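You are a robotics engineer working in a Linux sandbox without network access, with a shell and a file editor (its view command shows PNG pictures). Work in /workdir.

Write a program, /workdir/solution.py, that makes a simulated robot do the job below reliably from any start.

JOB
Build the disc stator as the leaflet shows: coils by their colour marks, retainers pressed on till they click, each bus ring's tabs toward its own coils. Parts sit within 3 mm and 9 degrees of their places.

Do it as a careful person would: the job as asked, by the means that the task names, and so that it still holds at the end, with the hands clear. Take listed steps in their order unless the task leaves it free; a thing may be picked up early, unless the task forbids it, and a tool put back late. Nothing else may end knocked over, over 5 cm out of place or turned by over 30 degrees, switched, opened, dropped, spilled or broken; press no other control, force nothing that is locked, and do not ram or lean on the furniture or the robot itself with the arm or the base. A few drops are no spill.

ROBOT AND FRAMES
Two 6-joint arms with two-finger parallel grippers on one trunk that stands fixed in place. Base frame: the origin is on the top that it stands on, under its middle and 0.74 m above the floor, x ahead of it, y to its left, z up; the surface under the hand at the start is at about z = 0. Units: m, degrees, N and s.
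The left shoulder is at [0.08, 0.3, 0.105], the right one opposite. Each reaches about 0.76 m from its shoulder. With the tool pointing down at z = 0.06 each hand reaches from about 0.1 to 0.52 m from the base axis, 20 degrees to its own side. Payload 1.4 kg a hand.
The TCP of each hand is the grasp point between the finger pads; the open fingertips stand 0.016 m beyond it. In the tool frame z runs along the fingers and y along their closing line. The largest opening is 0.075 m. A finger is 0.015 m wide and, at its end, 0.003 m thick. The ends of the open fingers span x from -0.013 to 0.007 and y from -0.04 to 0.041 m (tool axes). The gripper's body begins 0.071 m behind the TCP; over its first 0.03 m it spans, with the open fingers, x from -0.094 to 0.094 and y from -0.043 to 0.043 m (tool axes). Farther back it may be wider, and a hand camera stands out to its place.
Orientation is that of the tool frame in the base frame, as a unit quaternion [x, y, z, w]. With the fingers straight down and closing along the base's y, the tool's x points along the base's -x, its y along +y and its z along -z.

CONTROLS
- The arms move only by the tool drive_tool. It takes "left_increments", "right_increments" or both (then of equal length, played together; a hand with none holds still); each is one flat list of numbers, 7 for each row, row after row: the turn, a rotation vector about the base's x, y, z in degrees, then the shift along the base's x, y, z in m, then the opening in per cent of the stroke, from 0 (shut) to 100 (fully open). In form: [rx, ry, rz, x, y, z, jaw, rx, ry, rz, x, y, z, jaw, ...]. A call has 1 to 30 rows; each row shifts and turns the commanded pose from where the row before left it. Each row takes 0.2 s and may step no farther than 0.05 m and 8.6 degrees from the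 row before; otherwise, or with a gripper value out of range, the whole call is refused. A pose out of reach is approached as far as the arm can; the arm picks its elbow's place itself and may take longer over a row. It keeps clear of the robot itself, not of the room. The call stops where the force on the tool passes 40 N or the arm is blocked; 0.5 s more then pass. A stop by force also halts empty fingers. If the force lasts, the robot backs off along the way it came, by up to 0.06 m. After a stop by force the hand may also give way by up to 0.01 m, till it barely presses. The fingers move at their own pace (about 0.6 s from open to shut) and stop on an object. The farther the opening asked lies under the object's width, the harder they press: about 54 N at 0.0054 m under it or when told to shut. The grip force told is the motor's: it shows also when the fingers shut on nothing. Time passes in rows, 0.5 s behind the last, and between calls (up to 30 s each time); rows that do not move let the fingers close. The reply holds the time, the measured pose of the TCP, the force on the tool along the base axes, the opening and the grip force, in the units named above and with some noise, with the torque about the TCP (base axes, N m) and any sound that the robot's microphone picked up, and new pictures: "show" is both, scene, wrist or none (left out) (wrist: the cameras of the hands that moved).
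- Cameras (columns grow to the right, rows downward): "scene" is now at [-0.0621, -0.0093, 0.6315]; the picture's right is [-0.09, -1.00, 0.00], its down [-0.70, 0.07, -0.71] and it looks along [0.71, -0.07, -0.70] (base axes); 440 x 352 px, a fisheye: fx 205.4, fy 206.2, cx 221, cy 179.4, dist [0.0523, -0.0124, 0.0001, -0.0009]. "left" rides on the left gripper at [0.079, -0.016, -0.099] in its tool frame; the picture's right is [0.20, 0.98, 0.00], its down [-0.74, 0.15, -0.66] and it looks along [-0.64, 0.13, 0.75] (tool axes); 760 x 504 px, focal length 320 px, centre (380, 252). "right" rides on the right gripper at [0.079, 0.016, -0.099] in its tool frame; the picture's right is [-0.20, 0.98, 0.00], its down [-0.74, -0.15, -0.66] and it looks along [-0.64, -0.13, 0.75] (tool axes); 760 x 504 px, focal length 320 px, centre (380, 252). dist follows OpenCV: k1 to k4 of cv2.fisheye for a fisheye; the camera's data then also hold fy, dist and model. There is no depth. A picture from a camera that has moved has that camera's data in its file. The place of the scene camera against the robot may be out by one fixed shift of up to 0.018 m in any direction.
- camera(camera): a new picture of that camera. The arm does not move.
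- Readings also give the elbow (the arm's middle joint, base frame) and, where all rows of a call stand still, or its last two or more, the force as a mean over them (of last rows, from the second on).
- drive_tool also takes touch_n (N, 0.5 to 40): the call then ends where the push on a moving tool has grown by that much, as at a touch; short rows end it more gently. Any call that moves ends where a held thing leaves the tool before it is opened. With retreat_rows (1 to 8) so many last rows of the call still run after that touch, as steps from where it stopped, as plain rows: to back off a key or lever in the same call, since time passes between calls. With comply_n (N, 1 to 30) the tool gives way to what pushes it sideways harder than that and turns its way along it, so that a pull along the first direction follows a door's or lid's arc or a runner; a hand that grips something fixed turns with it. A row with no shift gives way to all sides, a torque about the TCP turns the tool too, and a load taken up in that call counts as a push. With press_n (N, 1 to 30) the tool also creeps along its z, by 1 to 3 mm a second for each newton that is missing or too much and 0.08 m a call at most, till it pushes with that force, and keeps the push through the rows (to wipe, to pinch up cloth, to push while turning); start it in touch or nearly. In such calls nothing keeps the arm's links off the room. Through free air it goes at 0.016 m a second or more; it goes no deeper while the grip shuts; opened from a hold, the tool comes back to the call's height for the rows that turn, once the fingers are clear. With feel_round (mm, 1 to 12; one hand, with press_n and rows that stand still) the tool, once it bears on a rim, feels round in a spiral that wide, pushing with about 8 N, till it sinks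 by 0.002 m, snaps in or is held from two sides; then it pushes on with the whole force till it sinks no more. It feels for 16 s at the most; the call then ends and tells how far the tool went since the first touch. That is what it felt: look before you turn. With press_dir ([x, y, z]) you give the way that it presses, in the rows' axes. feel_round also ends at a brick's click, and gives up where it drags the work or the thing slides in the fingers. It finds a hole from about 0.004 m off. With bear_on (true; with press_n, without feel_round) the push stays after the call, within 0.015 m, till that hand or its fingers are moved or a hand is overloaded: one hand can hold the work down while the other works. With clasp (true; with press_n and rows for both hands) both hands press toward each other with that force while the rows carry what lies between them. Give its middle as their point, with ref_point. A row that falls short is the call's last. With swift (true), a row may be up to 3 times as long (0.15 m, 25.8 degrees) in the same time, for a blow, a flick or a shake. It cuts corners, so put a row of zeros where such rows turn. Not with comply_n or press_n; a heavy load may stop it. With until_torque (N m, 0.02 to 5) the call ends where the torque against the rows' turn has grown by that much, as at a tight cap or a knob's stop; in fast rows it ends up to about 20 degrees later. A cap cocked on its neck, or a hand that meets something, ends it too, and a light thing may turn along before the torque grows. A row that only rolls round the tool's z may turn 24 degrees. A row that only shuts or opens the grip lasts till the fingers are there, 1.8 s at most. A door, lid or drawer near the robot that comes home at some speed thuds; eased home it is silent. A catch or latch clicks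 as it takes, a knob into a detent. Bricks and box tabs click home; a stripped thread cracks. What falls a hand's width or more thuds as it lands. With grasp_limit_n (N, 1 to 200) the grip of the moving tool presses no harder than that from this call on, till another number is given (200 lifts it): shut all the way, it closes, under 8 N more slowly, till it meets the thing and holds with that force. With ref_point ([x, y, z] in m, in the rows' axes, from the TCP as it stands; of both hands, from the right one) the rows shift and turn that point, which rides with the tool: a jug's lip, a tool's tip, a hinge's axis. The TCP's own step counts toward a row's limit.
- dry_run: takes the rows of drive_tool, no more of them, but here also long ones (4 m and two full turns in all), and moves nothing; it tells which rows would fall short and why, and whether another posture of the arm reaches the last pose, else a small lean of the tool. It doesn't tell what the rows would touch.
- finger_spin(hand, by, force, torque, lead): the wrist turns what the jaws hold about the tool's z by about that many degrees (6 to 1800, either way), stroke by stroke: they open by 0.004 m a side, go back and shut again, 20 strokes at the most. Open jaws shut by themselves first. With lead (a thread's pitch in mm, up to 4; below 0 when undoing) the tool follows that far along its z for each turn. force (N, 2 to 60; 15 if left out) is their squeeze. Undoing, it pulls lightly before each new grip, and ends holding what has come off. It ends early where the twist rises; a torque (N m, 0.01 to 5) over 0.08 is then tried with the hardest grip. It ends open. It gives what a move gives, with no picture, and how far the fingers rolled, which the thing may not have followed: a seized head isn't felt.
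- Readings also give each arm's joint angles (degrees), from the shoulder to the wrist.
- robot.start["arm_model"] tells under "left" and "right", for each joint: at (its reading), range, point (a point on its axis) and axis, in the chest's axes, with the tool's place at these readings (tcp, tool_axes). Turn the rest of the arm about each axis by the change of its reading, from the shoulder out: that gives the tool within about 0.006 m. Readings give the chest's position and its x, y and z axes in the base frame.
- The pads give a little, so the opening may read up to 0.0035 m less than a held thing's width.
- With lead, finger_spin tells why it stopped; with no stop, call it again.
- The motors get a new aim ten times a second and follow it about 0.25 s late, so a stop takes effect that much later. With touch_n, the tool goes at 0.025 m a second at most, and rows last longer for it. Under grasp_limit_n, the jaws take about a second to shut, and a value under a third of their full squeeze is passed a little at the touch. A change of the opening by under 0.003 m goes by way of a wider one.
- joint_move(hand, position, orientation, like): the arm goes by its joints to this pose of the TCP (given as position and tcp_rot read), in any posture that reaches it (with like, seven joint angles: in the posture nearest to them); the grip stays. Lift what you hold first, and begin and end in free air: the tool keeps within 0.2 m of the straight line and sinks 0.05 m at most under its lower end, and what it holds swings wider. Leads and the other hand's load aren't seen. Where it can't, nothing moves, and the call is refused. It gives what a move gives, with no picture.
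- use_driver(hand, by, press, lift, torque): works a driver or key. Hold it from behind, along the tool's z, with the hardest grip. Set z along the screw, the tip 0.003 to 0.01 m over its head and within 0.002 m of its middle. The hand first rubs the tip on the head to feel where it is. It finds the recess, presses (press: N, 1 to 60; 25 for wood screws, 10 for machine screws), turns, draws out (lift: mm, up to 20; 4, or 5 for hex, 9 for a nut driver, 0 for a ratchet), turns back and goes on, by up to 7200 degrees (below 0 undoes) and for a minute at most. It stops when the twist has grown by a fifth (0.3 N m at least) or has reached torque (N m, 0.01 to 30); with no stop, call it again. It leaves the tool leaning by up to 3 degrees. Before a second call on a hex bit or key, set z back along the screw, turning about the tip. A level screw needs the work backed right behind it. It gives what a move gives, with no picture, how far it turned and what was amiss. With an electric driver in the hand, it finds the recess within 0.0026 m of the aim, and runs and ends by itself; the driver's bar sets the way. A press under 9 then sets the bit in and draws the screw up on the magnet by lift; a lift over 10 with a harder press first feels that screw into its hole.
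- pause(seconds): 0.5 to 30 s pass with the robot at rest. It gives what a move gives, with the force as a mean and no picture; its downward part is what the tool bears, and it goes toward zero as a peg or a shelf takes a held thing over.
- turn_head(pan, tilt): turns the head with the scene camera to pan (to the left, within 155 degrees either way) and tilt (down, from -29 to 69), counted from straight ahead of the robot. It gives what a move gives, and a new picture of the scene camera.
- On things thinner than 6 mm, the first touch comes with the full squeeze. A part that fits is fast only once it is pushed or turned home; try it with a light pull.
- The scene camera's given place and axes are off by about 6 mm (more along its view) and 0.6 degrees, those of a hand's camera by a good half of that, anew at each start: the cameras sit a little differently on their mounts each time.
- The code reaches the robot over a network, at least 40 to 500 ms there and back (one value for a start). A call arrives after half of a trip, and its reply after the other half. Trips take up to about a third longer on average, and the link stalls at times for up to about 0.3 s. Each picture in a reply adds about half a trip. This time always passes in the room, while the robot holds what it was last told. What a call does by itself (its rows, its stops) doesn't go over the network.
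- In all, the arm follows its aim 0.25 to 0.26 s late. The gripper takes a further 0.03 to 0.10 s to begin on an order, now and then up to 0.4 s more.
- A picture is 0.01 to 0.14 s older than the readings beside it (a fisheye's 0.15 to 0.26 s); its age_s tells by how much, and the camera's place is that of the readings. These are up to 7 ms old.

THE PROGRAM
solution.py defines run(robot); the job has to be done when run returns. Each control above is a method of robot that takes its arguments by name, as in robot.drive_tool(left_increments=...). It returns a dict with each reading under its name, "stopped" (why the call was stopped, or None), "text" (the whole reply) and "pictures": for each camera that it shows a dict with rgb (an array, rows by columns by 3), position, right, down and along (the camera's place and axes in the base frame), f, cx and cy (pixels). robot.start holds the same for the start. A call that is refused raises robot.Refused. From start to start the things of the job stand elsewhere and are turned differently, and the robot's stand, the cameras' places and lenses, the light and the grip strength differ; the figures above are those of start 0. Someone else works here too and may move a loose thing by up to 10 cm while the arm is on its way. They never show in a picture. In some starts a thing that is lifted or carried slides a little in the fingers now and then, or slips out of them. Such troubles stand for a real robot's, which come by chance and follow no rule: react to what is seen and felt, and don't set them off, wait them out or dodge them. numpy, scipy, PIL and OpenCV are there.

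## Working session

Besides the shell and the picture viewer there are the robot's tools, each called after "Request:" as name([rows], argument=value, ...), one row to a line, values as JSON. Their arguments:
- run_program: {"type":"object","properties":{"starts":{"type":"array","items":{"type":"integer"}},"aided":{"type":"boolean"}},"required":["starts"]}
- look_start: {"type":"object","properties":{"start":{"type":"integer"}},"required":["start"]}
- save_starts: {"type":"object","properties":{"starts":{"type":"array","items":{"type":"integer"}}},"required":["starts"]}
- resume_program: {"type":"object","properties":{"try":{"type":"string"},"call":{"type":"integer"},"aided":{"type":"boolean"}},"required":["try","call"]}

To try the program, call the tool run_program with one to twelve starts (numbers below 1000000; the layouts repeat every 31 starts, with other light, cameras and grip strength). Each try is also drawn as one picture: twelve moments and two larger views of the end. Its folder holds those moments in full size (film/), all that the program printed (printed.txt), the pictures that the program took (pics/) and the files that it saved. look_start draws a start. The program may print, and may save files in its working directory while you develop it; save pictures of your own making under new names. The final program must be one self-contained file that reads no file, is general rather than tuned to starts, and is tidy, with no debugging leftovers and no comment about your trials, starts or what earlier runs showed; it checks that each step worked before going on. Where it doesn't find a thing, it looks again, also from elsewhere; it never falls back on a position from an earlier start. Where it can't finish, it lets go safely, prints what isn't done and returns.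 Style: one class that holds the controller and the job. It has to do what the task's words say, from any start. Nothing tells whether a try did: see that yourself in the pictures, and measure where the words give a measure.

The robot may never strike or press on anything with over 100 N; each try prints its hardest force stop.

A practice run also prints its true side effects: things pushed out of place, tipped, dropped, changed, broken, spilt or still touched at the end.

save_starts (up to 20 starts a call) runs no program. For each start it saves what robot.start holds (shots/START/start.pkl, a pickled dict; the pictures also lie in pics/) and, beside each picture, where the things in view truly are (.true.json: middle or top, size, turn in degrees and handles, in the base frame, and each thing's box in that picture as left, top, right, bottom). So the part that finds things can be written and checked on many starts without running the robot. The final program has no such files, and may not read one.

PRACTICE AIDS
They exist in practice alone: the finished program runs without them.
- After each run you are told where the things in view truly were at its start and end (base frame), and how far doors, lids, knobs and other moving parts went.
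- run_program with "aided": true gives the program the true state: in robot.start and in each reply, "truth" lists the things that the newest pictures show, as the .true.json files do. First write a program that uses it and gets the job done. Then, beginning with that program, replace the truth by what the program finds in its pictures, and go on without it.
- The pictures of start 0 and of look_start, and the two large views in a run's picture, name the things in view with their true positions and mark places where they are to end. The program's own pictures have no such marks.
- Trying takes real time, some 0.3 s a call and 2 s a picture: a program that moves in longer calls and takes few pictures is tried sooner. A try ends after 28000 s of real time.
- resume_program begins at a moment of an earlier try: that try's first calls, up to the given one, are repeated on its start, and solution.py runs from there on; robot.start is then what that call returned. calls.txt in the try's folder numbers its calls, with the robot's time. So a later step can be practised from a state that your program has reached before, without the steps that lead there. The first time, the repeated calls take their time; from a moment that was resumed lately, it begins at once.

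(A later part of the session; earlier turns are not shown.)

```bash
cd /workdir; cat src/c_arm.py; cat src/debug.py
```

```text
# ---------------------------------------------------------------- arms

JOINTS = [0, 1, 3, 4, 5, 6]
STROKE = 0.075
CRUISE, RADII = 0.11, (0.2, 0.38)       # the height and the distances from its base at which a hand travels
HOVER = 0.04                            # how far over its grip a hand looks at a part
CARRY = 0.07                            # a part's height over the place where it is to be set down
PLAY = 0.012                            # how much wider than a part the fingers come down on it
PITCHES = (0, 12, -15, 24, -30, 34, -38, 43, -43)
TURN_COST = 40                          # what each turn weighs that a part needs to get upright


def describe_arm(start, name):
    """An arm's model and state. Shift, bias and tip correct the model at its base, joints and tool.
    Mount and eye are the camera in the tool's frame, as it is told and as it is."""
    model, chest = start['arm_model'][name], np.array(start['chest position'])
    axes, points = np.array(model['axis'])[JOINTS], np.array(model['point'])[JOINTS] + chest
    limits = np.radians(model['range'])[JOINTS] + np.radians([2, -2])
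    limits[2, 0] = np.radians(18)
    home = np.radians(model['at'])[JOINTS]
    mount = inverse(read_pose(start, name)) @ given_pose(start['pictures'][name])
    return Record(name=name, axes=axes / np.linalg.norm(axes, axis=1, keepdims=True), points=points, home=home,
                  tool=frame(Rotation.from_matrix(np.transpose(model['tool_axes'])).as_matrix(), model['tcp'] + chest),
                  base=flat(*points[0, :2]), side=np.sign(points[0, 1]), limits=limits, shift=flat(), bias=np.zeros(6),
                  tip=flat(), mount=mount, eye=mount, angles=home, width=STROKE, opening=STROKE, held=None)


def read_pose(reply, name):
    return frame(Rotation.from_quat(reply[f'{name}_tcp_rot']).as_matrix(), reply[f'{name}_position'])


def chain(arm, angles):
    """The uncorrected model's tool pose, with the joints' axes and points."""
    pose, axes, points = np.eye(4), [], []
    for axis, point, angle in zip(arm.axes, arm.points, angles - arm.home):
        axes.append(pose[:3, :3] @ axis)
        points.append(apply(pose, point))
        turn = spin(axis * angle)
        pose = pose @ frame(turn, point - turn @ point)
    return pose @ arm.tool, np.array(axes), np.array(points)


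def unchain(arm, goal, angles):
    """The angles near the given ones at which the uncorrected model has that pose, or None."""
    for _ in range(14):
        pose, axes, points = chain(arm, angles)
        turn = Rotation.from_matrix(goal[:3, :3] @ pose[:3, :3].T).as_rotvec()
        error = np.r_[goal[:3, 3] - pose[:3, 3], 0.2 * turn]
        if np.linalg.norm(error) < 1e-5:
            return angles
        jacobian = np.c_[np.cross(axes, pose[:3, 3] - points), 0.2 * axes].T
        step = np.linalg.solve(jacobian.T @ jacobian + 1e-6 * np.eye(6), jacobian.T @ error)
        angles = angles + step * min(1, 0.5 / np.abs(step).max())
    return None


def tool_pose(arm, angles=None):
    """Where the fingers truly are at these readings."""
    return arm.shift @ chain(arm, (arm.angles if angles is None else angles) + arm.bias)[0] @ arm.tip


def solve(arm, goal, near=None, lenient=False):
    """The readings at which the fingers truly have that pose, or None if it is out of reach. Plans keep
    a margin that a lenient check, made on the way, does without."""
    wrist = apply(goal, np.array([-0.044, 0, -0.167])) - arm.base[:3, 3]
    if np.linalg.norm(wrist[:2]) > 0.62:
        return None
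    if near is None:
        near = np.radians([-bearing(wrist), 35, 75, 65, 90, (bearing(-goal[:2, 0]) - bearing(wrist) + 180) % 360 - 180])
    angles = unchain(arm, inverse(arm.shift) @ goal @ inverse(arm.tip), near + arm.bias)
    return angles - arm.bias if angles is not None and leeway(arm, angles - arm.bias) > -1.5 * lenient else None


def leeway(arm, angles):
    """How many degrees the joint that is nearest to a limit has left."""
    return np.degrees(np.minimum(angles - arm.limits[:, 0], arm.limits[:, 1] - angles).min())


def ascent(arm, angles, height):
    """The postures that lead up, as steeply as the arm can, to where a hand travels."""
    pose, path = tool_pose(arm, angles), [angles]
    for _ in range(70):
        out = pose[:3, 3] * (1, 1, 0) - arm.base[:3, 3]
        radius = np.linalg.norm(out)
        low, aside = pose[2, 3] < height - 0.005, not RADII[0] <= radius <= RADII[1]
        across = frame(place=out / radius * (0.01 if radius < RADII[0] else -0.01)) @ pose
        upright = pose @ nudge(0.05 / (np.hypot(*pose[2, :2]) + 1e-9) * np.r_[0, 0, 0, pose[2, 1], -pose[2, 0], 0])
        steps = (low, raised(pose, 0.01)), (aside, across), ((low or aside) and pose[2, 2] > -0.998, upright), (low, across)
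        for pose in (step for wanted, step in steps if wanted):
            angles = solve(arm, pose, path[-1])
            if angles is not None:
                path.append(angles)
                break
        else:
            break
    return path


def route(arm, goal):
    """The postures that lead up, across and down to the given one."""
    hang = apply(arm.held.pose, arm.held.shape.corners)[:, 2].max() if arm.held else 0
    height = CRUISE + max(0, hang - 0.03)
    up, down = ascent(arm, arm.angles, height), ascent(arm, goal, height)
    for angles in np.linspace(up[-1], down[-1], 8)[1:-1]:
        pose = tool_pose(arm, angles)
        higher = solve(arm, raised(pose, max(0, height - 0.005 - pose[2, 3])), angles)
        up.append(angles if higher is None else higher)
    return up[1:] + down[::-1]


def backed(tool, distance):
    """A tool's pose moved up, square to the fingers' closing line."""
    up = UP - tool[:3, 1] * tool[2, 1]
    return frame(place=distance * up / np.linalg.norm(up)) @ tool


def grip_pose(pose, way, pitch):
    """The tool in the frame of a part that lies so, for one of its grips and a forward pitch of the fingers."""
    upright = pose[2, 2] > 0.9
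    ahead = np.cross(way.axis, UP if upright else pose[2, :3])
    ahead /= np.linalg.norm(ahead)
    aim, depth = (np.interp(pitch, (-30, 0, 30), (-6, -1.5, 6)), way.depth) if upright else (0, 4 * MM)
    tool = pointing(0, pitch)
    tip = apply(tool, np.array([[-5.9, 0, 16], [6, 0, 16], [aim, 0, 16]]) * MM)
    return (frame(np.c_[ahead, way.axis, np.cross(ahead, way.axis)], way.centre)
            @ flat(-tip[2, 0], z=-depth - tip[:2, 2].min()) @ tool)


def headroom(tool, opening):
    """How far the hand keeps over the table."""
    return min(apply(tool, finger_points(opening))[:, 2].min(), apply(tool, HAND_POINTS)[:, 2].min() - 3 * MM)


def clearance(points, things):
    """How far the points keep from the things, at the least."""
    gaps = [(apply(inverse(pose), points) @ planes[:, :3].T + planes[:, 3]).max(1).min()
            for shape, pose in things for planes in shape.bodies]
    return min(gaps, default=1)


def strain(arm, pose, openings, things, room, lenient=False):
    """How awkward a pose is for an arm: 0 with that much room all round, infinite if it can't be taken."""
    least = -1.5 * MM if lenient else MM
    angles = solve(arm, pose, None, lenient) if headroom(pose, openings[-1]) > least else None
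    if angles is None:
        return np.inf
    points = apply(pose, np.vstack([HAND_POINTS] + [finger_points(opening) for opening in openings]))
    gap = min(clearance(points, things), points[:len(HAND_POINTS), 2].min())
    shortfalls = 1 - np.array([leeway(arm, angles) / 10, np.degrees(angles[2]) / 40, gap / room])
    return np.inf if gap < least else np.maximum(shortfalls, 0) @ (2, 8, 8)


def stroke_strain(arm, pose, lift, *terms):
    """The strain of coming down onto a pose from so much higher."""
    low = strain(arm, pose, *terms)
    return low if np.isinf(low) else low + strain(arm, backed(pose, lift), *terms)


def landings(shape, tool, width):
    """The poses in which a part so held can be let go on the table, each with the pose that it then tips
    into; the best first. The last resort is to let go with the fingers straight down."""
    options, back = [], -tool[:3, 2]
    for way, share in product(shape.rests + [rest(back, 3, 0)], (0, 0.5, 1)):
        pitch = np.degrees(np.arccos(np.clip(way.up @ back, -1, 1)))
        slack = min(share * way.slack, pitch)
        if pitch - slack <= 44 and (slack > 0 or share == 0):
            up = spin(offset(flat(), aligning(way.up, back))[3:] * slack / max(pitch, 1e-6)) @ way.up
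            pose = standing(shape, aligning(up, UP))
            fall = max(0, 1.1 * MM - headroom(pose @ tool, width + PLAY))
            if fall < 3.5 * MM or way.turns == 3:
                options.append(Record(pose=raised(pose, fall), final=standing(shape, pose @ aligning(way.up, up)),
                                      cost=TURN_COST * way.turns + (pitch - slack) / 6 + slack / 4 + 3 * fall / MM))
    return sorted(options, key=lambda option: option.cost)


# ======== development logging ========
import pickle as _pk, time as _tm, functools as _ft
np.set_printoptions(suppress=True, linewidth=220, precision=2)
_S = Record(n=0, depth=0, pics=[], last=None, t0=_tm.time(), quiet=0)
_F = open('dbg.txt', 'w'); _print = print
def _p(*a): _print('  ' * _S.depth + ' '.join(str(x) for x in a), file=_F, flush=True)
def print(*a):
    _p(*a)
    if not a[0].startswith('Fitted'): _print(f'#{_S.n}', *a)
def _o(e): return str(np.r_[e[:3] * 1e3, np.degrees(e[3:])].round(2))
def _w(T): return str(np.r_[T[:3, 3] * 1e3, bearing(T[:2, 0]), np.degrees(np.arccos(np.clip(T[2, 2], -1, 1)))].round(1))
class _Robot:
    def __init__(s, r): s.r = r; s.start = r.start; s.Refused = r.Refused
    def __getattr__(s, k):
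        def f(**kw):
            _S.n += 1
            out = getattr(s.r, k)(**kw)
            extra = [l for l in out['text'].split('\n') if not l.startswith(('left_', 'right_', 'time', 'chest', 'head', 'left joints', 'right joints'))]
            if k == 'drive_tool' and extra:
                h = 'left' if 'left_increments' in kw else 'right'
                _p(f'#{_S.n}', {a: b for a, b in kw.items() if 'incr' not in a}, 'F', out[h + '_ft_force'], 'z', out[h + '_position'][2], 'w', out[h + '_grip_width'], ' | '.join(extra).replace('the force on the tool changed by as much as was asked; the commanded pose now lies on the row\'s line, as far along as the tool got', 'TOUCH')[:230])
            elif 'heard' in out['text'] or 'heard' in out: _p(f'#{_S.n}', k, 'HEARD', out.get('heard'), extra)
            if 'truth' in out: _S.truth = out['truth']
            return out
        return f
def _wrap(name, before=None, after=None, nest=False):
    g = getattr(StatorBuilder, name)
    @_ft.wraps(g)
    def f(self, *a, **k):
        t = _tm.process_time(); st = before(self, *a, **k) if before else None
        _S.depth += nest
        try: r = g(self, *a, **k)
        finally: _S.depth -= nest
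        _S.dt = _tm.process_time() - t
        if after: after(self, r, st, *a, **k)
        return r
    setattr(StatorBuilder, name, f)
_fit = fit
def fit(view, shape, pose, others, spread, *a):
    _S.last = r = _fit(view, shape, pose, others, spread, *a)
    if hasattr(view, 'log'): view.log.append((getattr(shape, 'name', 'leaflet' if shape is LEAFLET else 'yoke'), pose, r.pose, r.share, r.count))
    return r
def _snap(self, v, st, arm):
    v.log = []; v.n = _S.n
    _S.pics.append(dict(n=_S.n, hand=arm.name, pose=v.pose, table=v.table, tool=tool_pose(arm), width=arm.width, log=v.log, yoke=self.yoke, angles=arm.angles, leaflet=self.leaflet,
                        held=arm.held and (arm.held.shape.name, arm.held.pose), fitted=list(_S.fitted), loose=[(p.shape.name, p.pose) for p in self.loose]))
_S.fitted = []
_wrap('snap', after=_snap)
_wrap('calibrate_camera', after=lambda s, r, st, arm: _p('camera', arm.name, _o(offset(arm.mount, arm.eye)), _S.last.share))
_wrap('adjust', after=lambda s, r, st, arm, sg, *a: _p('adjust', arm.name, len(sg), 'share %.2f %d' % (_S.last.share, _S.last.count), 'rms %.2f' % np.sqrt(np.mean(r[:-15] ** 2)), np.degrees(arm.bias), _o(offset(np.eye(4), arm.tip)), _w(s.yoke)))
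_wrap('survey', lambda s, *a: _p('survey'), lambda s, r, st, *a: _p('leaflet', _w(s.leaflet), *['\n    ' + p.shape.name + _w(p.pose) for p in s.loose]), 1)
_wrap('look_at', lambda s, t, turn=0, sought=None: _p(f'#{_S.n} look', _w(t), turn, sought and sought.name))
def _nt(s, r, st, arm, v, *a):
    gone = [p for p in st if not any(q.shape is p.shape and distance(p.pose, q.pose) < 0.02 for q in s.loose)]
    new = [p for p in s.loose if not any(q.shape is p.shape and distance(p.pose, q.pose) < 0.02 and abs(p.pose[2, 2] - q.pose[2, 2]) < 0.1 for q in st)]
    _S.pics[-1]['after'] = [(p.shape.name, p.pose) for p in s.loose if p.view is v]
    if gone or new or _S.dt > 2: _p(f'  #{_S.n} notice cpu {_S.dt:.1f}', *['-' + p.shape.name + _w(p.pose) for p in gone], *['+' + p.shape.name + _w(p.pose) for p in new])
_wrap('notice', lambda s, *a: list(s.loose), _nt)
_wrap('choose_part', after=lambda s, r, st, *a: _p(f'#{_S.n} t={s.reply["time"]} choose', r[0].name, r[1].shape.name, _w(r[1].pose), 'pitch %.0f' % np.degrees(np.arcsin(-(r[1].pose @ r[2].tool)[2, 0])), 'w', r[2].width, 'cost %.1f cpu %.1f' % (r[2].cost, _S.dt)))
_wrap('choose_spot', after=lambda s, r, st, arm: _p('spot', _w(r.pose), '->', _w(r.final), 'pitch %.0f' % np.degrees(np.arcsin(-(r.pose @ inverse(arm.held.pose))[2, 0])), 'cost %.1f cpu %.1f' % (r.cost, _S.dt)))
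_wrap('pick', nest=1)
_wrap('refind', after=lambda s, r, st, arm, *a: _p(f'#{_S.n} refind', _w(r[1]), 'tool', _w(tool_pose(arm)), 'cpu %.1f' % _S.dt))
def _best(v, name): return '%.2f %d' % max([(l[3], l[4]) for l in v.log if l[0] == name] or [(0, 0)])
_wrap('track_held', lambda s, arm, v, *a: arm.held.pose, lambda s, r, st, arm, v, *a: _p(f'#{_S.n} held', _o(offset(st, arm.held.pose)), _best(v, arm.held.shape.name), 'w', arm.width, '' if r else 'NOT SEEN'))
def _ty(s, r, st, arm, v):
    m = ''
    if arm.held and getattr(_S, 'seat', None) is not None: m = 'ERR ' + _o(offset(s.yoke @ _S.seat, tool_pose(arm) @ arm.held.pose))
    if arm.held or not r or _S.dt > 0.5: _p(f'   #{_S.n} yoke', _w(s.yoke), '/'.join('%.2f %d' % l[3:] for l in v.log if l[0] == 'yoke'), m, '' if r else 'NOT SEEN', 'cpu %.1f' % _S.dt)
_wrap('track_yoke', after=_ty)
def _ins(s, arm, seat, target): _S.seat = target; _p(f'#{_S.n} insert', arm.name, 'seat', _w(target), 'held', _w(inverse(arm.held.pose)))
_wrap('insert', _ins, nest=1)
_wrap('set_down', lambda s, *a: _p(f'#{_S.n} set down'), nest=1)
def _ck(s, r, st, arm, v, seat, *a):
    _p(f'#{_S.n} CHECK {r} {_S.last.share:.2f} {_S.last.count}', _o(offset(s.yoke @ seat.pose, _S.last.pose)))
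    if r: _S.fitted.append((seat.shape.name, seat.pose))
_wrap('check', after=_ck)
def run(robot):
    try: StatorBuilder(_Robot(robot)).build()
    finally:
        _pk.dump(_S.pics, open('log.pkl', 'wb')); print('cpu %.0f real %.0f' % (_tm.process_time(), _tm.time() - _S.t0))
```

```bash
cd /workdir; cat src/a_geometry.py
```

```text
"""Builds the disc stator in the leaflet's order: six coils, six retainers, three bus rings.

Everything is located by fitting the edges of its shape to a hand-camera picture. The cameras are
calibrated on the fingers and the arms on the yoke, and each part is lined up with its seat in a
picture that shows both. Poses are 4x4 matrices in metres; shapes are drawn in millimetres.
"""
from contextlib import suppress
from functools import cache
from itertools import cycle, product
from types import SimpleNamespace as Record

import cv2
import numpy as np
from scipy.optimize import least_squares
from scipy.spatial import ConvexHull
from scipy.spatial.transform import Rotation

MM = 1e-3
RED, YELLOW, BLUE, WHITE, COPPER, DARK, TABLE, PLAIN = range(8)
COLOURS = ('red', 'yellow', 'blue')
UP = np.array([0., 0, 1])


# ---------------------------------------------------------------- poses

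def frame(turn=None, place=(0, 0, 0)):
    pose = np.eye(4)
    if turn is not None:
        pose[:3, :3] = turn
    pose[:3, 3] = place
    return pose


def inverse(pose):
    return frame(pose[:3, :3].T, -pose[:3, :3].T @ pose[:3, 3])


def apply(pose, points):
    return points @ pose[:3, :3].T + pose[:3, 3]


def spin(vector):
    return cv2.Rodrigues(np.array(vector, float))[0]


def nudge(step):
    """The pose of a shift and a rotation vector."""
    return frame(spin(step[3:]), step[:3])


def offset(first, second):
    """The shift and rotation vector that lead from one pose to another, in the first one's axes."""
    change = inverse(first) @ second
    return np.r_[change[:3, 3], Rotation.from_matrix(change[:3, :3]).as_rotvec()]


def flat(x=0, y=0, z=0, yaw=0):
    return frame(spin([0, 0, np.radians(yaw)]), (x, y, z))


def aligning(start, end):
    """The least turn that takes one unit vector to another."""
    axis = np.cross(start, end) + (1e-9, 0, 0)
    return frame(spin(axis / np.linalg.norm(axis) * np.arccos(np.clip(np.dot(start, end), -1, 1))))


def raised(pose, height):
    return flat(z=height) @ pose


def bearing(vector):
    return np.degrees(np.arctan2(vector[1], vector[0]))


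def levelled(pose):
    return flat(*pose[:2, 3], yaw=bearing(pose[:2, 0]))


def apart(first, second):
    return np.linalg.norm(first[:2, 3] - second[:2, 3])


def distance(first, second):
    return np.linalg.norm(first[:3, 3] - second[:3, 3])


def alike(first, second, shift, degrees):
    """Whether two poses differ by less than that along and about each axis."""
    return (np.abs(offset(first, second)) < np.repeat([shift, np.radians(degrees)], 3)).all()


def pointing(heading, pitch=0, lean=0):
    """A tool with its fingers down, its camera looking along the heading."""
    turn = Rotation.from_euler('ZYX', [heading, -pitch, lean], degrees=True).as_matrix()
    return frame(turn @ np.diag([-1, 1, -1]))


def grid(step, *spans):
    """Shifts along x, y and z, up to the given spans either way."""
    axes = [np.arange(-(span // step), span // step + 1) * step for span in spans]
    return np.stack(np.meshgrid(*axes), -1).reshape(-1, 3)


# ---------------------------------------------------------------- shapes

def arc(radius, start, end, count):
    angles = np.radians(np.linspace(start, end, count))
    return np.c_[np.cos(angles), np.sin(angles)] * radius


def polygon(radius, sides):
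    return arc(radius, 0, 360, sides + 1)[:-1]


def trapezoid(inner, outer, short, long):
    return np.array([[inner, -short], [outer, -long], [outer, long], [inner, short]])


def rounded(corners, width, count):
    """The outline that keeps the given distance from a convex polygon."""
    sides = np.roll(corners, -1, axis=0) - corners
    outward = [bearing(side) - 90 for side in sides]
    return np.vstack([corner + arc(width, start, start + (end - start) % 360, count)
                      for corner, start, end in zip(corners, np.roll(outward, 1), outward)])


def lifted(outline, *heights):
    return np.vstack([np.c_[outline, np.full(len(outline), height)] for height in heights]) * MM


def solid(*corners):
    """A convex body, as its bounding planes."""
    return np.unique(ConvexHull(np.vstack(corners)).equations.round(6), axis=0)


def prism(outline, bottom, top):
    return solid(lifted(outline, bottom, top))


def edges(corners, counts, shade, plane=UP, closed=True, sharp=1, trim=0.12, side=0, face=0):
    """Samples of an outline. Each row holds a point, the directions along and out of the outline, two
    directions that must face the camera for it to show, the shade inside, and how far that shade ends
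    there. Side is 1 for the near and -1 for the far side; face is 1 or -1 for above or below the plane."""
    ends = np.roll(corners, -1, axis=0)[:len(corners) - (not closed)]
    rows = []
    for start, end, count in zip(corners, ends, np.broadcast_to(counts, len(ends))):
        along = (end - start) / np.linalg.norm(end - start)
        out = np.cross(along, plane) / np.linalg.norm(np.cross(along, plane))
        ways = np.r_[along, out - side * face * (sharp > 0) * UP, side * out, face * UP]
        for share in np.linspace(trim, 1 - trim, count) if count > 1 else [0.5] * count:
            rows.append(np.r_[start + share * (end - start), ways, shade, sharp])
    return np.array(rows)


def flanks(outline, heights, shade, sharp=1):
    """Samples of the lines along which an upright wall turns out of sight."""
    normals = (np.roll(outline, -1, axis=0) - outline)[:, ::-1] * (1, -1)
    normals = lifted(normals / np.linalg.norm(normals, axis=1, keepdims=True), 0) / MM
    return np.array([np.r_[corner * MM, height * MM, UP, (before + after) / 2, sign * before, -sign * after, shade, sharp]
                     for corner, before, after in zip(outline, np.roll(normals, 1, axis=0), normals)
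                     for height, sign in product(heights, (1, -1))])


def moved(pose, rows):
    ways = rows[:, 3:15].reshape(-1, 4, 3) @ pose[:3, :3].T
    return np.c_[apply(pose, rows[:, :3]), ways.reshape(-1, 12), rows[:, 15:]]


def joined(things):
    """One shape made of several, given as shapes and poses."""
    return Record(edges=np.vstack([moved(pose, shape.edges) for shape, pose in things]),
                  bodies=[planes @ inverse(pose) for shape, pose in things for planes in shape.bodies],
                  patches=[apply(pose, patch) for shape, pose in things for patch in shape.patches])


PIN_RADIUS, DISC_TOP, TOOTH_TOP, PIN_TOP, HUB_TOP, POST_TOP = 51.15, 10, 34.27, 41, 37, 67.2
COIL_SEAT = 12.1
YOKE_RADIUS = 0.09
FLIP = frame(np.diag([1., -1, -1]))


def yoke_shape():
    """Tooth k lies at 60 k degrees, beside a mark of colour k modulo 3."""
    mark = lifted(np.vstack([arc(87.3, -17.97, 17.97, 17), arc(73.36, 17.97, -17.97, 15)]), DISC_TOP)
    top, foot = lifted(trapezoid(44.25, 58.12, 10.2, 18.83), TOOTH_TOP), trapezoid(42.7, 59.5, 11.2, 20.5)
    tip = lifted(polygon(8.77, 6), POST_TOP)
    core = Record(edges=edges(tip, 4, PLAIN, sharp=0, trim=0.2), patches=[tip],
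                  bodies=[prism(polygon(90, 24), 0, DISC_TOP - 1), prism(polygon(15.3, 12), DISC_TOP, HUB_TOP),
                          solid(lifted(polygon(11.6, 6), HUB_TOP, 60), tip)])
    tooth = [solid(lifted(foot, DISC_TOP, 29), top), prism(polygon(3.3, 8) + (PIN_RADIUS, 0), TOOTH_TOP, PIN_TOP)]
    sectors = [Record(edges=np.vstack([edges(mark, [1] * 16 + [6] + [1] * 14 + [6], k % 3, trim=0.18),
                                       edges(top, [5, 10, 5, 6], PLAIN, sharp=0)]), bodies=tooth, patches=[mark])
               for k in range(6)]
    return joined([(core, flat())] + [(sector, flat(yaw=60 * k)) for k, sector in enumerate(sectors)])


def leaflet_shape():
    """The board that leans back from its foot along the y axis."""
    face = np.array([[55, 210, 80], [0, 210, 0], [0, -210, 0], [55, -210, 80]]) * MM
    back = lifted(trapezoid(0, 193, 210, 210), 0), lifted(trapezoid(180, 193, 210, 210), 265)
    rows = edges(face, [6, 30, 6], WHITE, plane=(-80, 0, 55), closed=False, trim=0.04)
    return Record(edges=rows, bodies=[solid(*back)], patches=[])


def finger_sections(width, side):
    """The four corners of one finger at each of its bends, from the tip up, in the tool's frame."""
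    levels = [(16.03, 2.83, -5.91), (-10.95, 7.57, -27.15), (-46, 22.18, -58), (-70, 25, -80)]
    corners = np.array([[(6, thick, z), (6, 0, z), (far, 0, z), (far, thick, z)] for z, thick, far in levels])
    return (corners * MM + (0, width / 2, 0)) * (1, side, 1)


def finger_shape(width):
    rows, pieces = [], []
    for side in (-1, 1):
        sections = finger_sections(width, side)
        outer = edges(sections[:3, 0], [14, 20], DARK, (1, 0, 0), closed=False, trim=0.1)
        inner = edges(np.array([sections[0, 1], sections[0, 2], sections[1, 2]]), [4, 20], DARK, (0, 1, 0),
                      closed=False, trim=0.18)
        outer[:, 6:9], inner[:, 6:9] = (0, side, 0), (0, -side, 0)
        rows += [outer, inner]
        pieces += [np.vstack(sections[:2]), np.vstack(sections[1:])]
    bodies = [solid(piece) for piece in pieces] + [prism(trapezoid(-94, 10, 65, 65), -150, -65)]
    return Record(edges=np.vstack(rows), bodies=bodies, patches=pieces)


@cache
def finger_points(width):
    """Points over the fingers, for checks of clearance."""
    points = []
    for sections in (finger_sections(width, side) for side in (-1, 1)):
        for low, high, count in zip(sections, sections[1:], (8, 5, 3)):
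            slices = np.linspace(low, high, count)
            points += [np.linspace(slices[:, a], slices[:, b], 6).reshape(-1, 3) for a, b in ((0, 3), (1, 2))]
    return np.vstack(points)


HAND_POINTS = np.array(list(product((-94, -45, 10), (-65, -30, 0, 30, 65), (-71, -160)))
                       + [(x, y, z) for x, z in ((62, -115), (96, -85), (112, -103)) for y in (-42, 0, 42)]) * MM


def grips(axis, width, depth, centre=(0, 0, 0), cost=0):
    """The two ways to close on a part along an axis, with the fingertips so deep under the centre."""
    return [Record(axis=sign * np.array(axis, float), width=width * MM, depth=depth * MM, centre=np.array(centre) * MM,
                   cost=cost) for sign in (1, -1)]


def rest(up, turns, slack):
    """A way to lie on the table: what points up, how many turns it takes to get the part upright, and
    from how many degrees short of it the part tips into it."""
    return Record(up=np.array(up) / np.linalg.norm(up), turns=turns, slack=slack)


def part_shape(name, shade, rows, pieces, signs, **facts):
    """A part, drawn about its middle. The first piece is its bulk; the signs are small features that
    tell its top from its bottom, each as a point, a radius and a contrast."""
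    corners, bodies = np.vstack(pieces), [solid(piece) for piece in pieces]
    signs = np.array([np.r_[np.multiply(point, MM), UP, radius * MM, [0] * 9, contrast] for point, radius, contrast in signs])
    return Record(name=name, shade=shade, edges=np.vstack(rows), bodies=bodies, corners=corners, patches=[corners],
                  signs=Record(edges=signs.reshape(-1, 17), bodies=bodies[:1]), half=-corners[:, 2].min(),
                  radius=np.linalg.norm(corners, axis=1).max(), **facts)


def coil_shape(colour):
    """The long side lies toward +x; the leads stand on the short side."""
    window = trapezoid(-8.55, 8.55, 11.3, 21.05)
    rim, counts = rounded(window, 7.97, 4), [0, 0, 0, 9, 1, 1, 1, 18, 1, 1, 1, 9, 0, 0, 0, 10]
    rows = np.vstack([edges(lifted(rim, 11.6), counts, colour, trim=0.05, side=-1, face=1),
                      edges(lifted(rim, 9.9), counts, colour, trim=0.05, side=1, face=1),
                      edges(lifted(rim, -11.6), counts, colour, trim=0.05, side=1, face=1, sharp=0),
                      edges(lifted(window[::-1], 11.6), [7, 14, 7, 8], colour, sharp=0, face=1),
                      flanks(rounded(window, 6.95, 7), (1, 3, 5, 7), COPPER)])
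    leads = [lifted(polygon(2.6, 4) + (-14.5, y), 11.6, 19.4) for y in (-10.9, 10.9)]
    ways = grips((1, 0, 0), 33, 0.6) + grips((0, 1, 0), 58, 2, (8.55, 0, 0), 6)
    ways += grips(UP, 23.2, 4, (5, 19, 0), 6) + grips(UP, 23.2, 4, (5, -19, 0), 6)
    rests = [rest(UP, 0, 28), rest((-1, 0, 0), 1, 16), rest((1, 0, 0), 1, 10), rest((-0.235, 0, -0.972), 2, 0),
             rest((0.495, 0.869, 0), 2, 0), rest((0.495, -0.869, 0), 2, 0)]
    return part_shape(f'{COLOURS[colour]} coil', colour, [rows, moved(FLIP, rows)], [lifted(rim, -11.6, 11.6)] + leads,
                      [((-14.5, y, z), 2.2, 0.15) for y, z in product((-10.9, 10.9), (14, 15.5, 17))],
                      grips=ways, rests=rests, entry=TOOTH_TOP * MM, repeat=360)


def retainer_shape():
    """The hole for the pin is in its underside."""
    rim = polygon(13.82, 72)
    rows = np.vstack([edges(lifted(rim, 5.82), 1, WHITE, sharp=0.65, side=-1, face=1),
                      edges(lifted(rim, -5.82), 1, WHITE, sharp=0.65, side=1, face=1),
                      edges(lifted(polygon(13.9, 48), 5.2), 1, WHITE, sharp=0, side=1, face=1),
                      flanks(polygon(14, 24), (1, 2.5, 4), WHITE, 0.65)])
    around = lifted(polygon(1, 12), 0) / MM
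    rests = [rest(UP, 0, 30)] + [rest(up, 1, 4) for up in around] + [rest(-UP, 2, 0)]
    return part_shape('retainer', WHITE, [rows, moved(FLIP, rows)], [lifted(polygon(13.9, 24), -5.9, 5.9)],
                      [((0, 0, -6), 6, 0.5)], grips=[way for axis in around[:6] for way in grips(axis, 28, 1.9)],
                      rests=rests, entry=PIN_TOP * MM, repeat=15)


def ring_shape(colour):
    """The tabs lie along x, at two corners of the hexagonal hole. Both faces are alike."""
    rim, tab = polygon(22, 60), trapezoid(23, 32.9, 5.92, 5.92)
    rows = np.vstack([edges(lifted(rim, 3.95), 1, colour, side=-1, face=1),
                      edges(lifted(rim, 3.95), 1, colour, side=1, face=1, sharp=0),
                      edges(lifted(rim, -3.95), 1, colour, side=1, face=1),
                      edges(lifted(polygon(11.87, 6)[::-1], 3.95), 6, colour, sharp=0, trim=0.15, face=1)]
                     + [edges(lifted(end * tab, 0.22), 5, COPPER, closed=False, trim=0.2, face=1) for end in (1, -1)])
    ways = [way for x, y in arc(1, 36, 144, 5) for way in grips((x, y, 0), 44, 1.95, cost=12 * x * x)]
    return part_shape(f'{COLOURS[colour]} bus ring', colour, [rows, moved(FLIP, rows)],
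                      [lifted(polygon(22, 24), -3.95, 3.95), lifted(np.vstack([tab, -tab]), -0.5, 0.5)], [],
                      grips=ways, rests=[rest(UP, 0, 30)], entry=POST_TOP * MM, repeat=180)


def standing(shape, pose):
    """The pose moved straight up or down till the part touches the table."""
    return raised(pose, -apply(pose, shape.corners)[:, 2].min())


def rest_of(shape, pose):
    """The way of lying on the table that a pose is close to, or None."""
    return next((rest for rest in shape.rests if pose[2, :3] @ rest.up > np.cos(np.radians(9))), None)


def settled(shape, pose):
    """A pose that is close to lying on the table, put exactly on it."""
    return standing(shape, pose @ aligning(rest_of(shape, pose).up, pose[2, :3]))


YOKE, LEAFLET, RETAINER = yoke_shape(), leaflet_shape(), retainer_shape()
COILS, RINGS = [coil_shape(colour) for colour in range(3)], [ring_shape(colour) for colour in range(3)]
LUMP = part_shape('unknown thing', None, [edges(lifted(polygon(24, 12), 16), 1, PLAIN)],
                  [lifted(polygon(24, 12), -16, 16)], [], rests=[])
COLUMN = Record(bodies=[prism(polygon(48, 12), 0, 450)], patches=[])
```

```bash
cd /workdir; cat src/b_vision.py; sed -n 255,325p src/d_job.py; ls runs/020_start10 runs/018_start10
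```

```text
# ---------------------------------------------------------------- vision

SURE = 0.62     # the share of a part's outline that a picture must confirm


def ramp(values, start, end):
    return np.clip((values - start) / (end - start), 0, 1)


def shades(rgb, table):
    """How much each pixel looks like each shade. The greys are judged against the bluish table."""
    red, green, blue = cv2.split(rgb + 2)
    top, low = np.maximum(np.maximum(red, green), blue), np.minimum(np.minimum(red, green), blue)
    hue = (green - blue) / np.maximum(red - blue, 1)
    light, warmth = green / float(table[1]), np.log(red / blue * float(table[2] / table[0]))
    ivory = np.maximum(ramp(light, 1.5, 2), ramp(warmth, 0.06, 0.16) * ramp(light, 0.35, 0.55))
    return [ramp(1 - np.maximum(green, blue) / red, 0.2, 0.6) * ramp(hue, 0.3, 0.15),
            ramp(1 - blue / np.minimum(red, green * 1.2), 0.25, 0.6) * ramp(hue, 0.45, 0.65),
            ramp(1 - red / blue, 0.4, 0.68),
            ivory * ramp(1 - low / top, 0.4, 0.28),
            ramp(1 - blue / red, 0.15, 0.4) * ramp(hue, 0.1, 0.22) * ramp(hue, 0.65, 0.5),
            ramp(top / float(table.max()), 0.85, 0.45),
            ramp(np.abs(warmth), 0.13, 0.08) * ramp(light, 1.7, 1.4) * ramp(light, 0.3, 0.45),
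            np.ones_like(red)]


def given_pose(picture):
    axes = np.c_[picture['right'], picture['down'], picture['along']]
    return frame(Rotation.from_matrix(axes).as_matrix(), picture['position'])


def make_view(picture, pose, table=None):
    """A picture with its camera's lens and pose."""
    rgb = picture['rgb'].astype(np.float32)
    view = Record(rgb=rgb, pose=pose, size=np.array(rgb.shape[1::-1]), dist=picture.get('dist'),
                  focal=np.array([picture['f'], picture.get('fy', picture['f'])]),
                  centre=np.array([picture['cx'], picture['cy']]) - 0.5)
    if table is None:
        pixels, shown = image_of(view, grid(0.01, 0.2, 0.45, 0) + (0.25, 0, 0))
        colours = sample(rgb, pixels[None, shown])[0] + 2
        bluest = np.argsort(colours[:, 0] / colours[:, 2])[len(colours) // 10:len(colours) // 2]
        table = np.median(colours[bluest], axis=0)
    view.table, view.shades = table, shades(rgb, table)
    return view


def project(view, points):
    """The pixels of points in the camera's frame."""
    slopes = points[..., :2] / np.maximum(points[..., 2:], 1e-3)
    if view.dist is not None:
        radius = np.linalg.norm(slopes, axis=-1, keepdims=True) + 1e-9
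        angle = np.arctan(radius)
        slopes = slopes * angle / radius * np.polyval([*view.dist[::-1], 1], angle ** 2)
    return slopes * view.focal + view.centre


def image_of(view, points):
    """The pixels of points in the base frame, and which of them lie in the picture."""
    local = apply(inverse(view.pose), points)
    pixels = project(view, local)
    return pixels, (local[:, 2] > 0.02) & (pixels > 4).all(1) & (pixels < view.size - 5).all(1)


def ground(view, pixel, height):
    """Where a pixel's ray meets a level plane."""
    slopes = (pixel - view.centre) / view.focal
    if view.dist is not None:
        slopes = cv2.fisheye.undistortPoints(slopes[None, None], np.eye(3), np.array(view.dist, float))[0, 0]
    ray = view.pose[:3, :3] @ np.r_[slopes, 1]
    return view.pose[:3, 3] + ray * (height - view.pose[2, 3]) / min(ray[2], -1e-3)


def sample(image, pixels):
    pixels = pixels.astype(np.float32)
    return cv2.remap(image, pixels[..., 0], pixels[..., 1], cv2.INTER_LINEAR, borderMode=cv2.BORDER_REPLICATE)


def hidden(view, points, things, margin):
    """Which points lie behind any of the things, given as shape and pose and grown by the margin."""
    covered = np.zeros(len(points), bool)
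    for shape, pose in things:
        local, eye = apply(inverse(pose), points), apply(inverse(pose), view.pose[:3, 3])
        for planes in shape.bodies:
            here, there = (place @ planes[:, :3].T + planes[:, 3] - margin for place in (local, eye))
            near = np.flatnonzero(~covered & ~((here > 0) & (there > 0)).any(1))
            here = here[near]
            share = here / np.where(np.abs(here - there) < 1e-9, 1e-9, here - there)
            covered[near] = np.where(here > 0, share, 0).max(1) < np.where(there > 0, share, 1).min(1)
    return covered


def facing(view, shape, pose):
    """The edge samples that lie on the side of their shape where they show."""
    rays = apply(inverse(pose), view.pose[:3, 3]) - shape.edges[:, :3]
    return shape.edges[((shape.edges[:, 9:15].reshape(-1, 2, 3) * rays[:, None]).sum(2) >= 0).all(1)]


def visible(view, shape, pose, others):
    """The edge samples that the picture should show."""
    rows = facing(view, shape, pose)
    rows = rows[image_of(view, apply(pose, rows[:, :3]))[1]]
    for things, ahead, margin in ((others, 3, 1), ([(shape, pose)], 0, -0.3), ([(shape, pose)], 12, 0.8)):
        rays = view.pose[:3, 3] - apply(pose, rows[:, :3])
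        points = view.pose[:3, 3] - rays * (1 - ahead * MM / np.linalg.norm(rays, axis=1, keepdims=True))
        rows = rows[~hidden(view, points, things, margin * MM)]
    return rows


def directions(view, rows):
    """The pixels of edge samples in the camera's frame, with the directions along and out of their outline."""
    pixels = project(view, rows[:, :3])
    along, out = (project(view, rows[:, :3] + 1e-4 * way) - pixels for way in (rows[:, 3:6], rows[:, 6:9]))
    along /= np.linalg.norm(along, axis=1, keepdims=True) + 1e-12
    normals = along[:, ::-1] * (1, -1)
    return pixels, along, normals * np.where((normals * out).sum(1, keepdims=True) < 0, -1, 1)


def find_edges(view, rows, reach):
    """Seeks each edge sample (in the camera's frame) across its outline, up to so many pixels away.
    Gives the pixels, the outline's normals and which samples were found."""
    pixels, along, normals = directions(view, rows)
    steps = np.arange(-reach - 2.5, reach + 2.6, 0.5)
    lines = pixels[:, None] + steps[:, None] * normals[:, None]
    rgb = sum(sample(view.rgb, lines + side * along[:, None]) for side in (-0.8, 0, 0.8)) / 3
    like = np.zeros(lines.shape[:2])
    for shade in np.unique(rows[:, 15]).astype(int):
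        like[rows[:, 15] == shade] = sample(view.shades[shade], lines[rows[:, 15] == shade])
    slope = np.linalg.norm(rgb[:, 2:] - rgb[:, :-2], axis=2)
    before, here, after = slope[:, 2:-4], slope[:, 3:-3], slope[:, 4:-2]
    belongs = like[:, :-8] - rows[:, 16:] * like[:, 8:]
    peak = (here >= before) & (here > after) & (belongs > 0.3) & (here > 4)
    score = peak * np.sqrt(here) * belongs * np.exp(-0.5 * (steps[4:-4] / reach) ** 2)
    best = np.arange(len(rows)), score.argmax(1)
    bend = np.minimum(before[best] - 2 * here[best] + after[best], -1e-6)
    shift = steps[4:-4][best[1]] + 0.25 * (before[best] - after[best]) / bend
    return pixels + shift[:, None] * normals, normals, score[best] > 0


def fit(view, shape, pose, others, spread, reaches=(8, 5, 3, 2, 2)):
    """Fits a shape's edges to the picture, from a pose that may be off by the spread (mm and degrees,
    in the base's axes). Gives the pose, its information matrix and how many of the visible samples agree."""
    first, back, axes = pose, inverse(view.pose), np.kron(np.eye(2), pose[:3, :3])
    prior = axes.T @ np.diag(np.r_[np.multiply(spread[:3], MM), np.radians(spread[3:])] ** -2) @ axes
    for reach in reaches:
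        rows = visible(view, shape, pose, others)
        rows = rows[(rows[:, 16] > 0) | (reach <= 3)]
        if len(rows) < 8:
            return Record(pose=first, information=np.zeros((6, 6)), count=0, share=0)
        pixels, normals, found = find_edges(view, moved(back @ pose, rows), reach)
        points, pixels, normals = rows[found, :3], pixels[found], normals[found]
        scale = max(0.35, reach / 5)
        for _ in range(4):
            local = apply(back @ pose, points)
            errors = ((project(view, local) - pixels) * normals).sum(1)
            slopes = np.c_[normals, -(normals * local[:, :2]).sum(1) / local[:, 2]] * view.focal[0] / local[:, 2:]
            slopes = slopes @ (back @ pose)[:3, :3]
            jacobian = np.c_[slopes, np.cross(points, slopes)]
            weighted = jacobian.T / (1 + (errors / scale) ** 2) / (3 * scale) ** 2
            information = weighted @ jacobian
            pose = pose @ nudge(-np.linalg.solve(information + prior, weighted @ errors + prior @ offset(first, pose)))
    count = int((np.abs(errors) < reach / 2).sum())
    return Record(pose=pose, information=information, count=count, share=count / len(rows))


def search(view, shape, poses, shifts, depth, others=None):
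    """Moves each pose by the shift at which the shape's outline best divides its shades from their
    surroundings, judged so deep on either side. Gives the scores and poses, the best first."""
    back, ranked = inverse(view.pose), []
    steps = (shifts @ back[:3, :3].T)[:, None]
    for pose in poses:
        rows = facing(view, shape, pose) if others is None else visible(view, shape, pose, others)
        rows = moved(back @ pose, rows[rows[:, 16] > 0])
        rows = rows[np.linspace(0, len(rows) - 1, min(len(rows), 48)).astype(int)]
        aside = np.c_[directions(view, rows)[2], np.zeros(len(rows))] * depth
        score = np.zeros(len(shifts))
        for shade, side in product(np.unique(rows[:, 15]).astype(int), (1, -1)):
            points = (rows[:, :3] - side * aside)[rows[:, 15] == shade]
            score += side * sample(view.shades[shade], project(view, points + steps)).sum(1)
        ranked.append((score.max() / 48, frame(place=shifts[score.argmax()]) @ pose))
    return sorted(ranked, key=lambda entry: -entry[0])


def sign_score(view, shape, pose, others):
    """From -1 if the picture lacks the features that tell a part's top from its bottom, to 1 if it shows them."""
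    rows = moved(inverse(view.pose) @ pose, visible(view, shape.signs, pose, others))
    if not len(rows):
        return 0
    pixels, _, normals = directions(view, rows)
    radius = np.linalg.norm(rows[:, 6:9], axis=1) * view.focal[0] / rows[:, 2]
    lines = [pixels[:, None] + (np.arange(-1.5, 1.6, 0.5) + side * radius[:, None])[..., None] * normals[:, None]
             for side in (-1, 0, 1)]
    left, middle, right = (np.log(sample(view.rgb, line) + 20) for line in lines)
    contrast = np.minimum(*(np.linalg.norm(middle - side, axis=2) for side in (left, right))).max(1)
    return np.clip(2 * contrast / rows[:, 16] - 2, -1, 1).sum() / len(shape.signs.edges)


def right_way_up(view, shape, pose, others):
    """The pose, or the one with top and bottom exchanged, as the outline is the same for both."""
    scores = [sign_score(view, shape, option, others) + 0.8 * bool(rest_of(shape, option)) + 0.05 * option[2, 2]
              for option in (pose, pose @ FLIP)]
    return pose if scores[0] + 0.08 > scores[1] else pose @ FLIP


def blobs(view, shade, known, anywhere=False):
    """The pixels of patches of one shade that have about the size of a part and aren't known things, the
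    largest first. Unless sought anywhere, they must have table around them."""
    mask = (view.shades[shade] > 0.5).astype(np.uint8)
    for patch in (apply(pose, patch) for shape, pose in known for patch in shape.patches):
        pixels, shown = image_of(view, patch)
        if shown.any():
            hull = cv2.convexHull(np.clip(pixels, -3000, 3000).round().astype(np.int32))
            cv2.polylines(cv2.fillConvexPoly(mask, hull, 0), [hull], True, 0, 5)
    if shade == WHITE:
        whole = mask = mask & (view.rgb[..., 1] > 1.5 * view.table[1])
    else:
        mask = cv2.morphologyEx(mask, cv2.MORPH_OPEN, np.ones((2, 2)))
        whole = mask | cv2.dilate(mask, np.ones((view.size[0] // 12,) * 2)) & (view.shades[COPPER] > 0.5)
    count, labels, stats, centres = cv2.connectedComponentsWithStats(cv2.morphologyEx(whole, cv2.MORPH_CLOSE, np.ones((3, 3))))
    areas, leaflet = np.bincount(labels[mask > 0], minlength=count), [thing for thing in known if thing[0] is LEAFLET]
    for label in sorted(range(1, count), key=lambda label: -areas[label]):
        place, area = ground(view, centres[label], 0.012), areas[label]
        size = area * (np.linalg.norm(place - view.pose[:3, 3]) / view.focal[0] / MM) ** 2
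        likely = 80 < size < 7000 if shade != WHITE else 120 < size < 3000 and area > 0.2 * stats[label, 2:4].max() ** 2
        if likely and area >= 6 and place[0] > 0 and not hidden(view, place[None], leaflet, 0 if anywhere else 0.01):
            around = image_of(view, place + lifted(polygon(42, 24), 0))[0]
            if anywhere or sample(view.shades[TABLE], around[None]).mean() > 0.3:
                yield centres[label]


def guesses(view, shape, pixel, anywhere):
    """Ever wider sets of poses for a part seen at a pixel: upright, lying on the table, lying on anything.
    A stretched arm sags, so that the table may seem higher."""
    for rests in (shape.rests[:1], shape.rests[1:]):
        poses = [standing(shape, flat(yaw=yaw) @ aligning(rest.up, UP))
                 for rest in rests for yaw in range(0, shape.repeat if rest.turns == 0 else 360, 15)]
        yield [frame(pose[:3, :3], ground(view, pixel, pose[2, 3] + sag))
               for pose in poses for sag in (0, 0.011)], (10, 10, 6, 2, 2, 15)
    if anywhere:
        turns = [flat(yaw=yaw) @ nudge([0, 0, 0, 0, np.radians(tilt), 0]) @ flat(yaw=roll - yaw)
                 for tilt in range(0, 91, 18) for yaw in np.arange(0, 360, 18 / max(np.sin(np.radians(tilt)), 0.05))
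                 for roll in range(0, shape.repeat, 18)]
        yield [frame(place=ground(view, pixel, height)) @ turn
               for height in (0.02, 0.045) for turn in turns], (15, 15, 15, 15, 15, 15)


def identify(view, shapes, pixel, others, anywhere=False):
    """Which of the shapes the picture shows about that pixel, with its fit."""
    best, ray = Record(shape=None, share=SURE), ground(view, pixel, 0) - view.pose[:3, 3]
    shifts = apply(aligning(UP, ray / np.linalg.norm(ray)), grid(2.5 * MM, 18 * MM, 18 * MM, 0))
    for stage in zip(*(guesses(view, shape, pixel, anywhere) for shape in shapes)):
        for shape, (poses, spread) in zip(shapes, stage):
            ranked = search(view, shape, poses, shifts, 1.2 * MM)
            for score, pose in ranked[:2 + int(len(poses) ** 0.5 / 2)]:
                if score > 0.2:
                    found = fit(view, shape, pose, others, spread, (8, 5, 4, 3, 2, 2))
                    if found.share > best.share and found.count >= 48:
                        best = Record(shape=shape, pose=found.pose, share=found.share)
        if best.share > 0.88:
            break
    return best
        return view

    def in_hand(self, arm):
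        """The fingers and what they hold, as shapes and poses."""
        tool = tool_pose(arm)
        return [(finger_shape(arm.width), tool)] + ([(arm.held.shape, tool @ arm.held.pose)] if arm.held else [])

    def known(self, without=None):
        """The things on the table whose shapes are known, with their poses."""
        parts = [(part.shape, part.pose) for part in self.loose if part is not without and part.shape is not LUMP]
        return parts + [(self.stator, self.yoke), (LEAFLET, self.leaflet)]

    def obstacles(self, near, without=None):
        """Everything that stands on the table near a pose, as shapes and poses."""
        things = [(part.shape, self.grounded(part.shape, part.pose)) for part in self.loose if part is not without]
        things += [(self.stator, levelled(self.yoke)), (COLUMN, flat())] + [(COLUMN, arm.base) for arm in self.arms]
        return [(shape, pose) for shape, pose in things if apart(pose, near) < 0.25] + [(LEAFLET, self.leaflet)]

    def on_table(self, shape, pose):
        """Whether a loose part lies on the table alone."""
        return apart(pose, self.yoke) > YOKE_RADIUS and rest_of(shape, pose) is not None

    def grounded(self, shape, pose):
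        """A loose part's pose without the error in height and tilt of the view that showed it."""
        return settled(shape, pose) if self.on_table(shape, pose) else pose

    def seek_yoke(self, view, others, span, tilt):
        turns = [levelled(self.yoke) @ flat(yaw=yaw) for yaw in range(-12, 13, 4)]
        guess = search(view, self.stator, turns, grid(0.003, span, span, 0), 0.003, others)[0][1]
        return fit(view, self.stator, guess, others, (10, 10, 3 * tilt, tilt, tilt, 5), (14, 10, 8, 5, 3, 3))

    def track_yoke(self, arm, view):
        """Updates the yoke's pose to what this view shows. Tells whether it was made out. The parts on it
        help to find it, but they have play, so its own edges decide."""
        hand, bare = self.in_hand(arm), Record(edges=YOKE.edges, bodies=self.stator.bodies)
        found = fit(view, self.stator, levelled(self.yoke), hand, (4, 4, 3, 0.8, 0.8, 1.5), (8, 5, 3, 3))
        if found.share < 0.6:
            found = max(found, self.seek_yoke(view, hand, 0.11, 2), key=lambda entry: entry.share)
        if found.share < 0.5 or found.count < 40:
            return False
        self.yoke = fit(view, bare, found.pose, hand, (1, 1, 1, 0.4, 0.4, 0.4), (3, 2, 2)).pose
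        return True

    def track_held(self, arm, view):
        """Updates how the held part lies in the fingers. Tells whether it was made out."""
        tool, held, fingers = tool_pose(arm), arm.held, self.in_hand(arm)[:1]
        found = fit(view, held.shape, tool @ held.pose, fingers, (0.7, 0.7, 0.7, 1, 1, 2))
        if found.share < 0.75:
            tip = flat(z=0.012)
            turns = [tool @ tip @ nudge([0, 0, 0, 0, pivot, 0]) @ inverse(tip) @ held.pose
                     for pivot in np.radians(np.arange(-42, 43, 6))]
            shifts = grid(1.5 * MM, 12 * MM, 1.5 * MM, 12 * MM) @ tool[:3, :3].T
            fits = [fit(view, held.shape, pose, fingers, (5, 5, 5, 10, 10, 10))
                    for _, pose in search(view, held.shape, turns, shifts, 1.2 * MM, fingers)[:4]]
            found = max(fits + [found], key=lambda entry: entry.count * entry.share)
        if found.share > 0.55:
            held.pose = inverse(tool) @ found.pose
        return found.share > 0.55

    def viewpoint(self, arm, target, turn=0, back=0, pitch=0, lean=0):
        """A pose from which the hand's camera sees a place on the table, or None."""
        heading = bearing(target[:2, 3] - arm.base[:2, 3]) + turn
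        for farther, pitched in product(np.arange(0, 0.25, 0.03), (pitch, pitch + 12)):
            pose = flat(*target[:2, 3], CRUISE, heading) @ flat(-back - farther) @ pointing(0, pitched, lean)
            if strain(arm, pose, [STROKE], self.obstacles(pose), 0.012) < 2:
                return pose
        return None

    def look_at(self, target, turn=0, sought=None):
        """Looks at a place with the nearer hand, from the given side if it can."""
        for arm, more in product(sorted(self.arms, key=lambda arm: apart(arm.base, target)), (0, 40, -40, 80, -80, 120, -120)):
runs/018_start10:
calls.txt
dbg.txt
film
film.png
log.pkl
pics
printed.txt
solution.py

runs/020_start10:
calls.txt
dbg.txt
film
film.png
log.pkl
pics
printed.txt
solution.py
```

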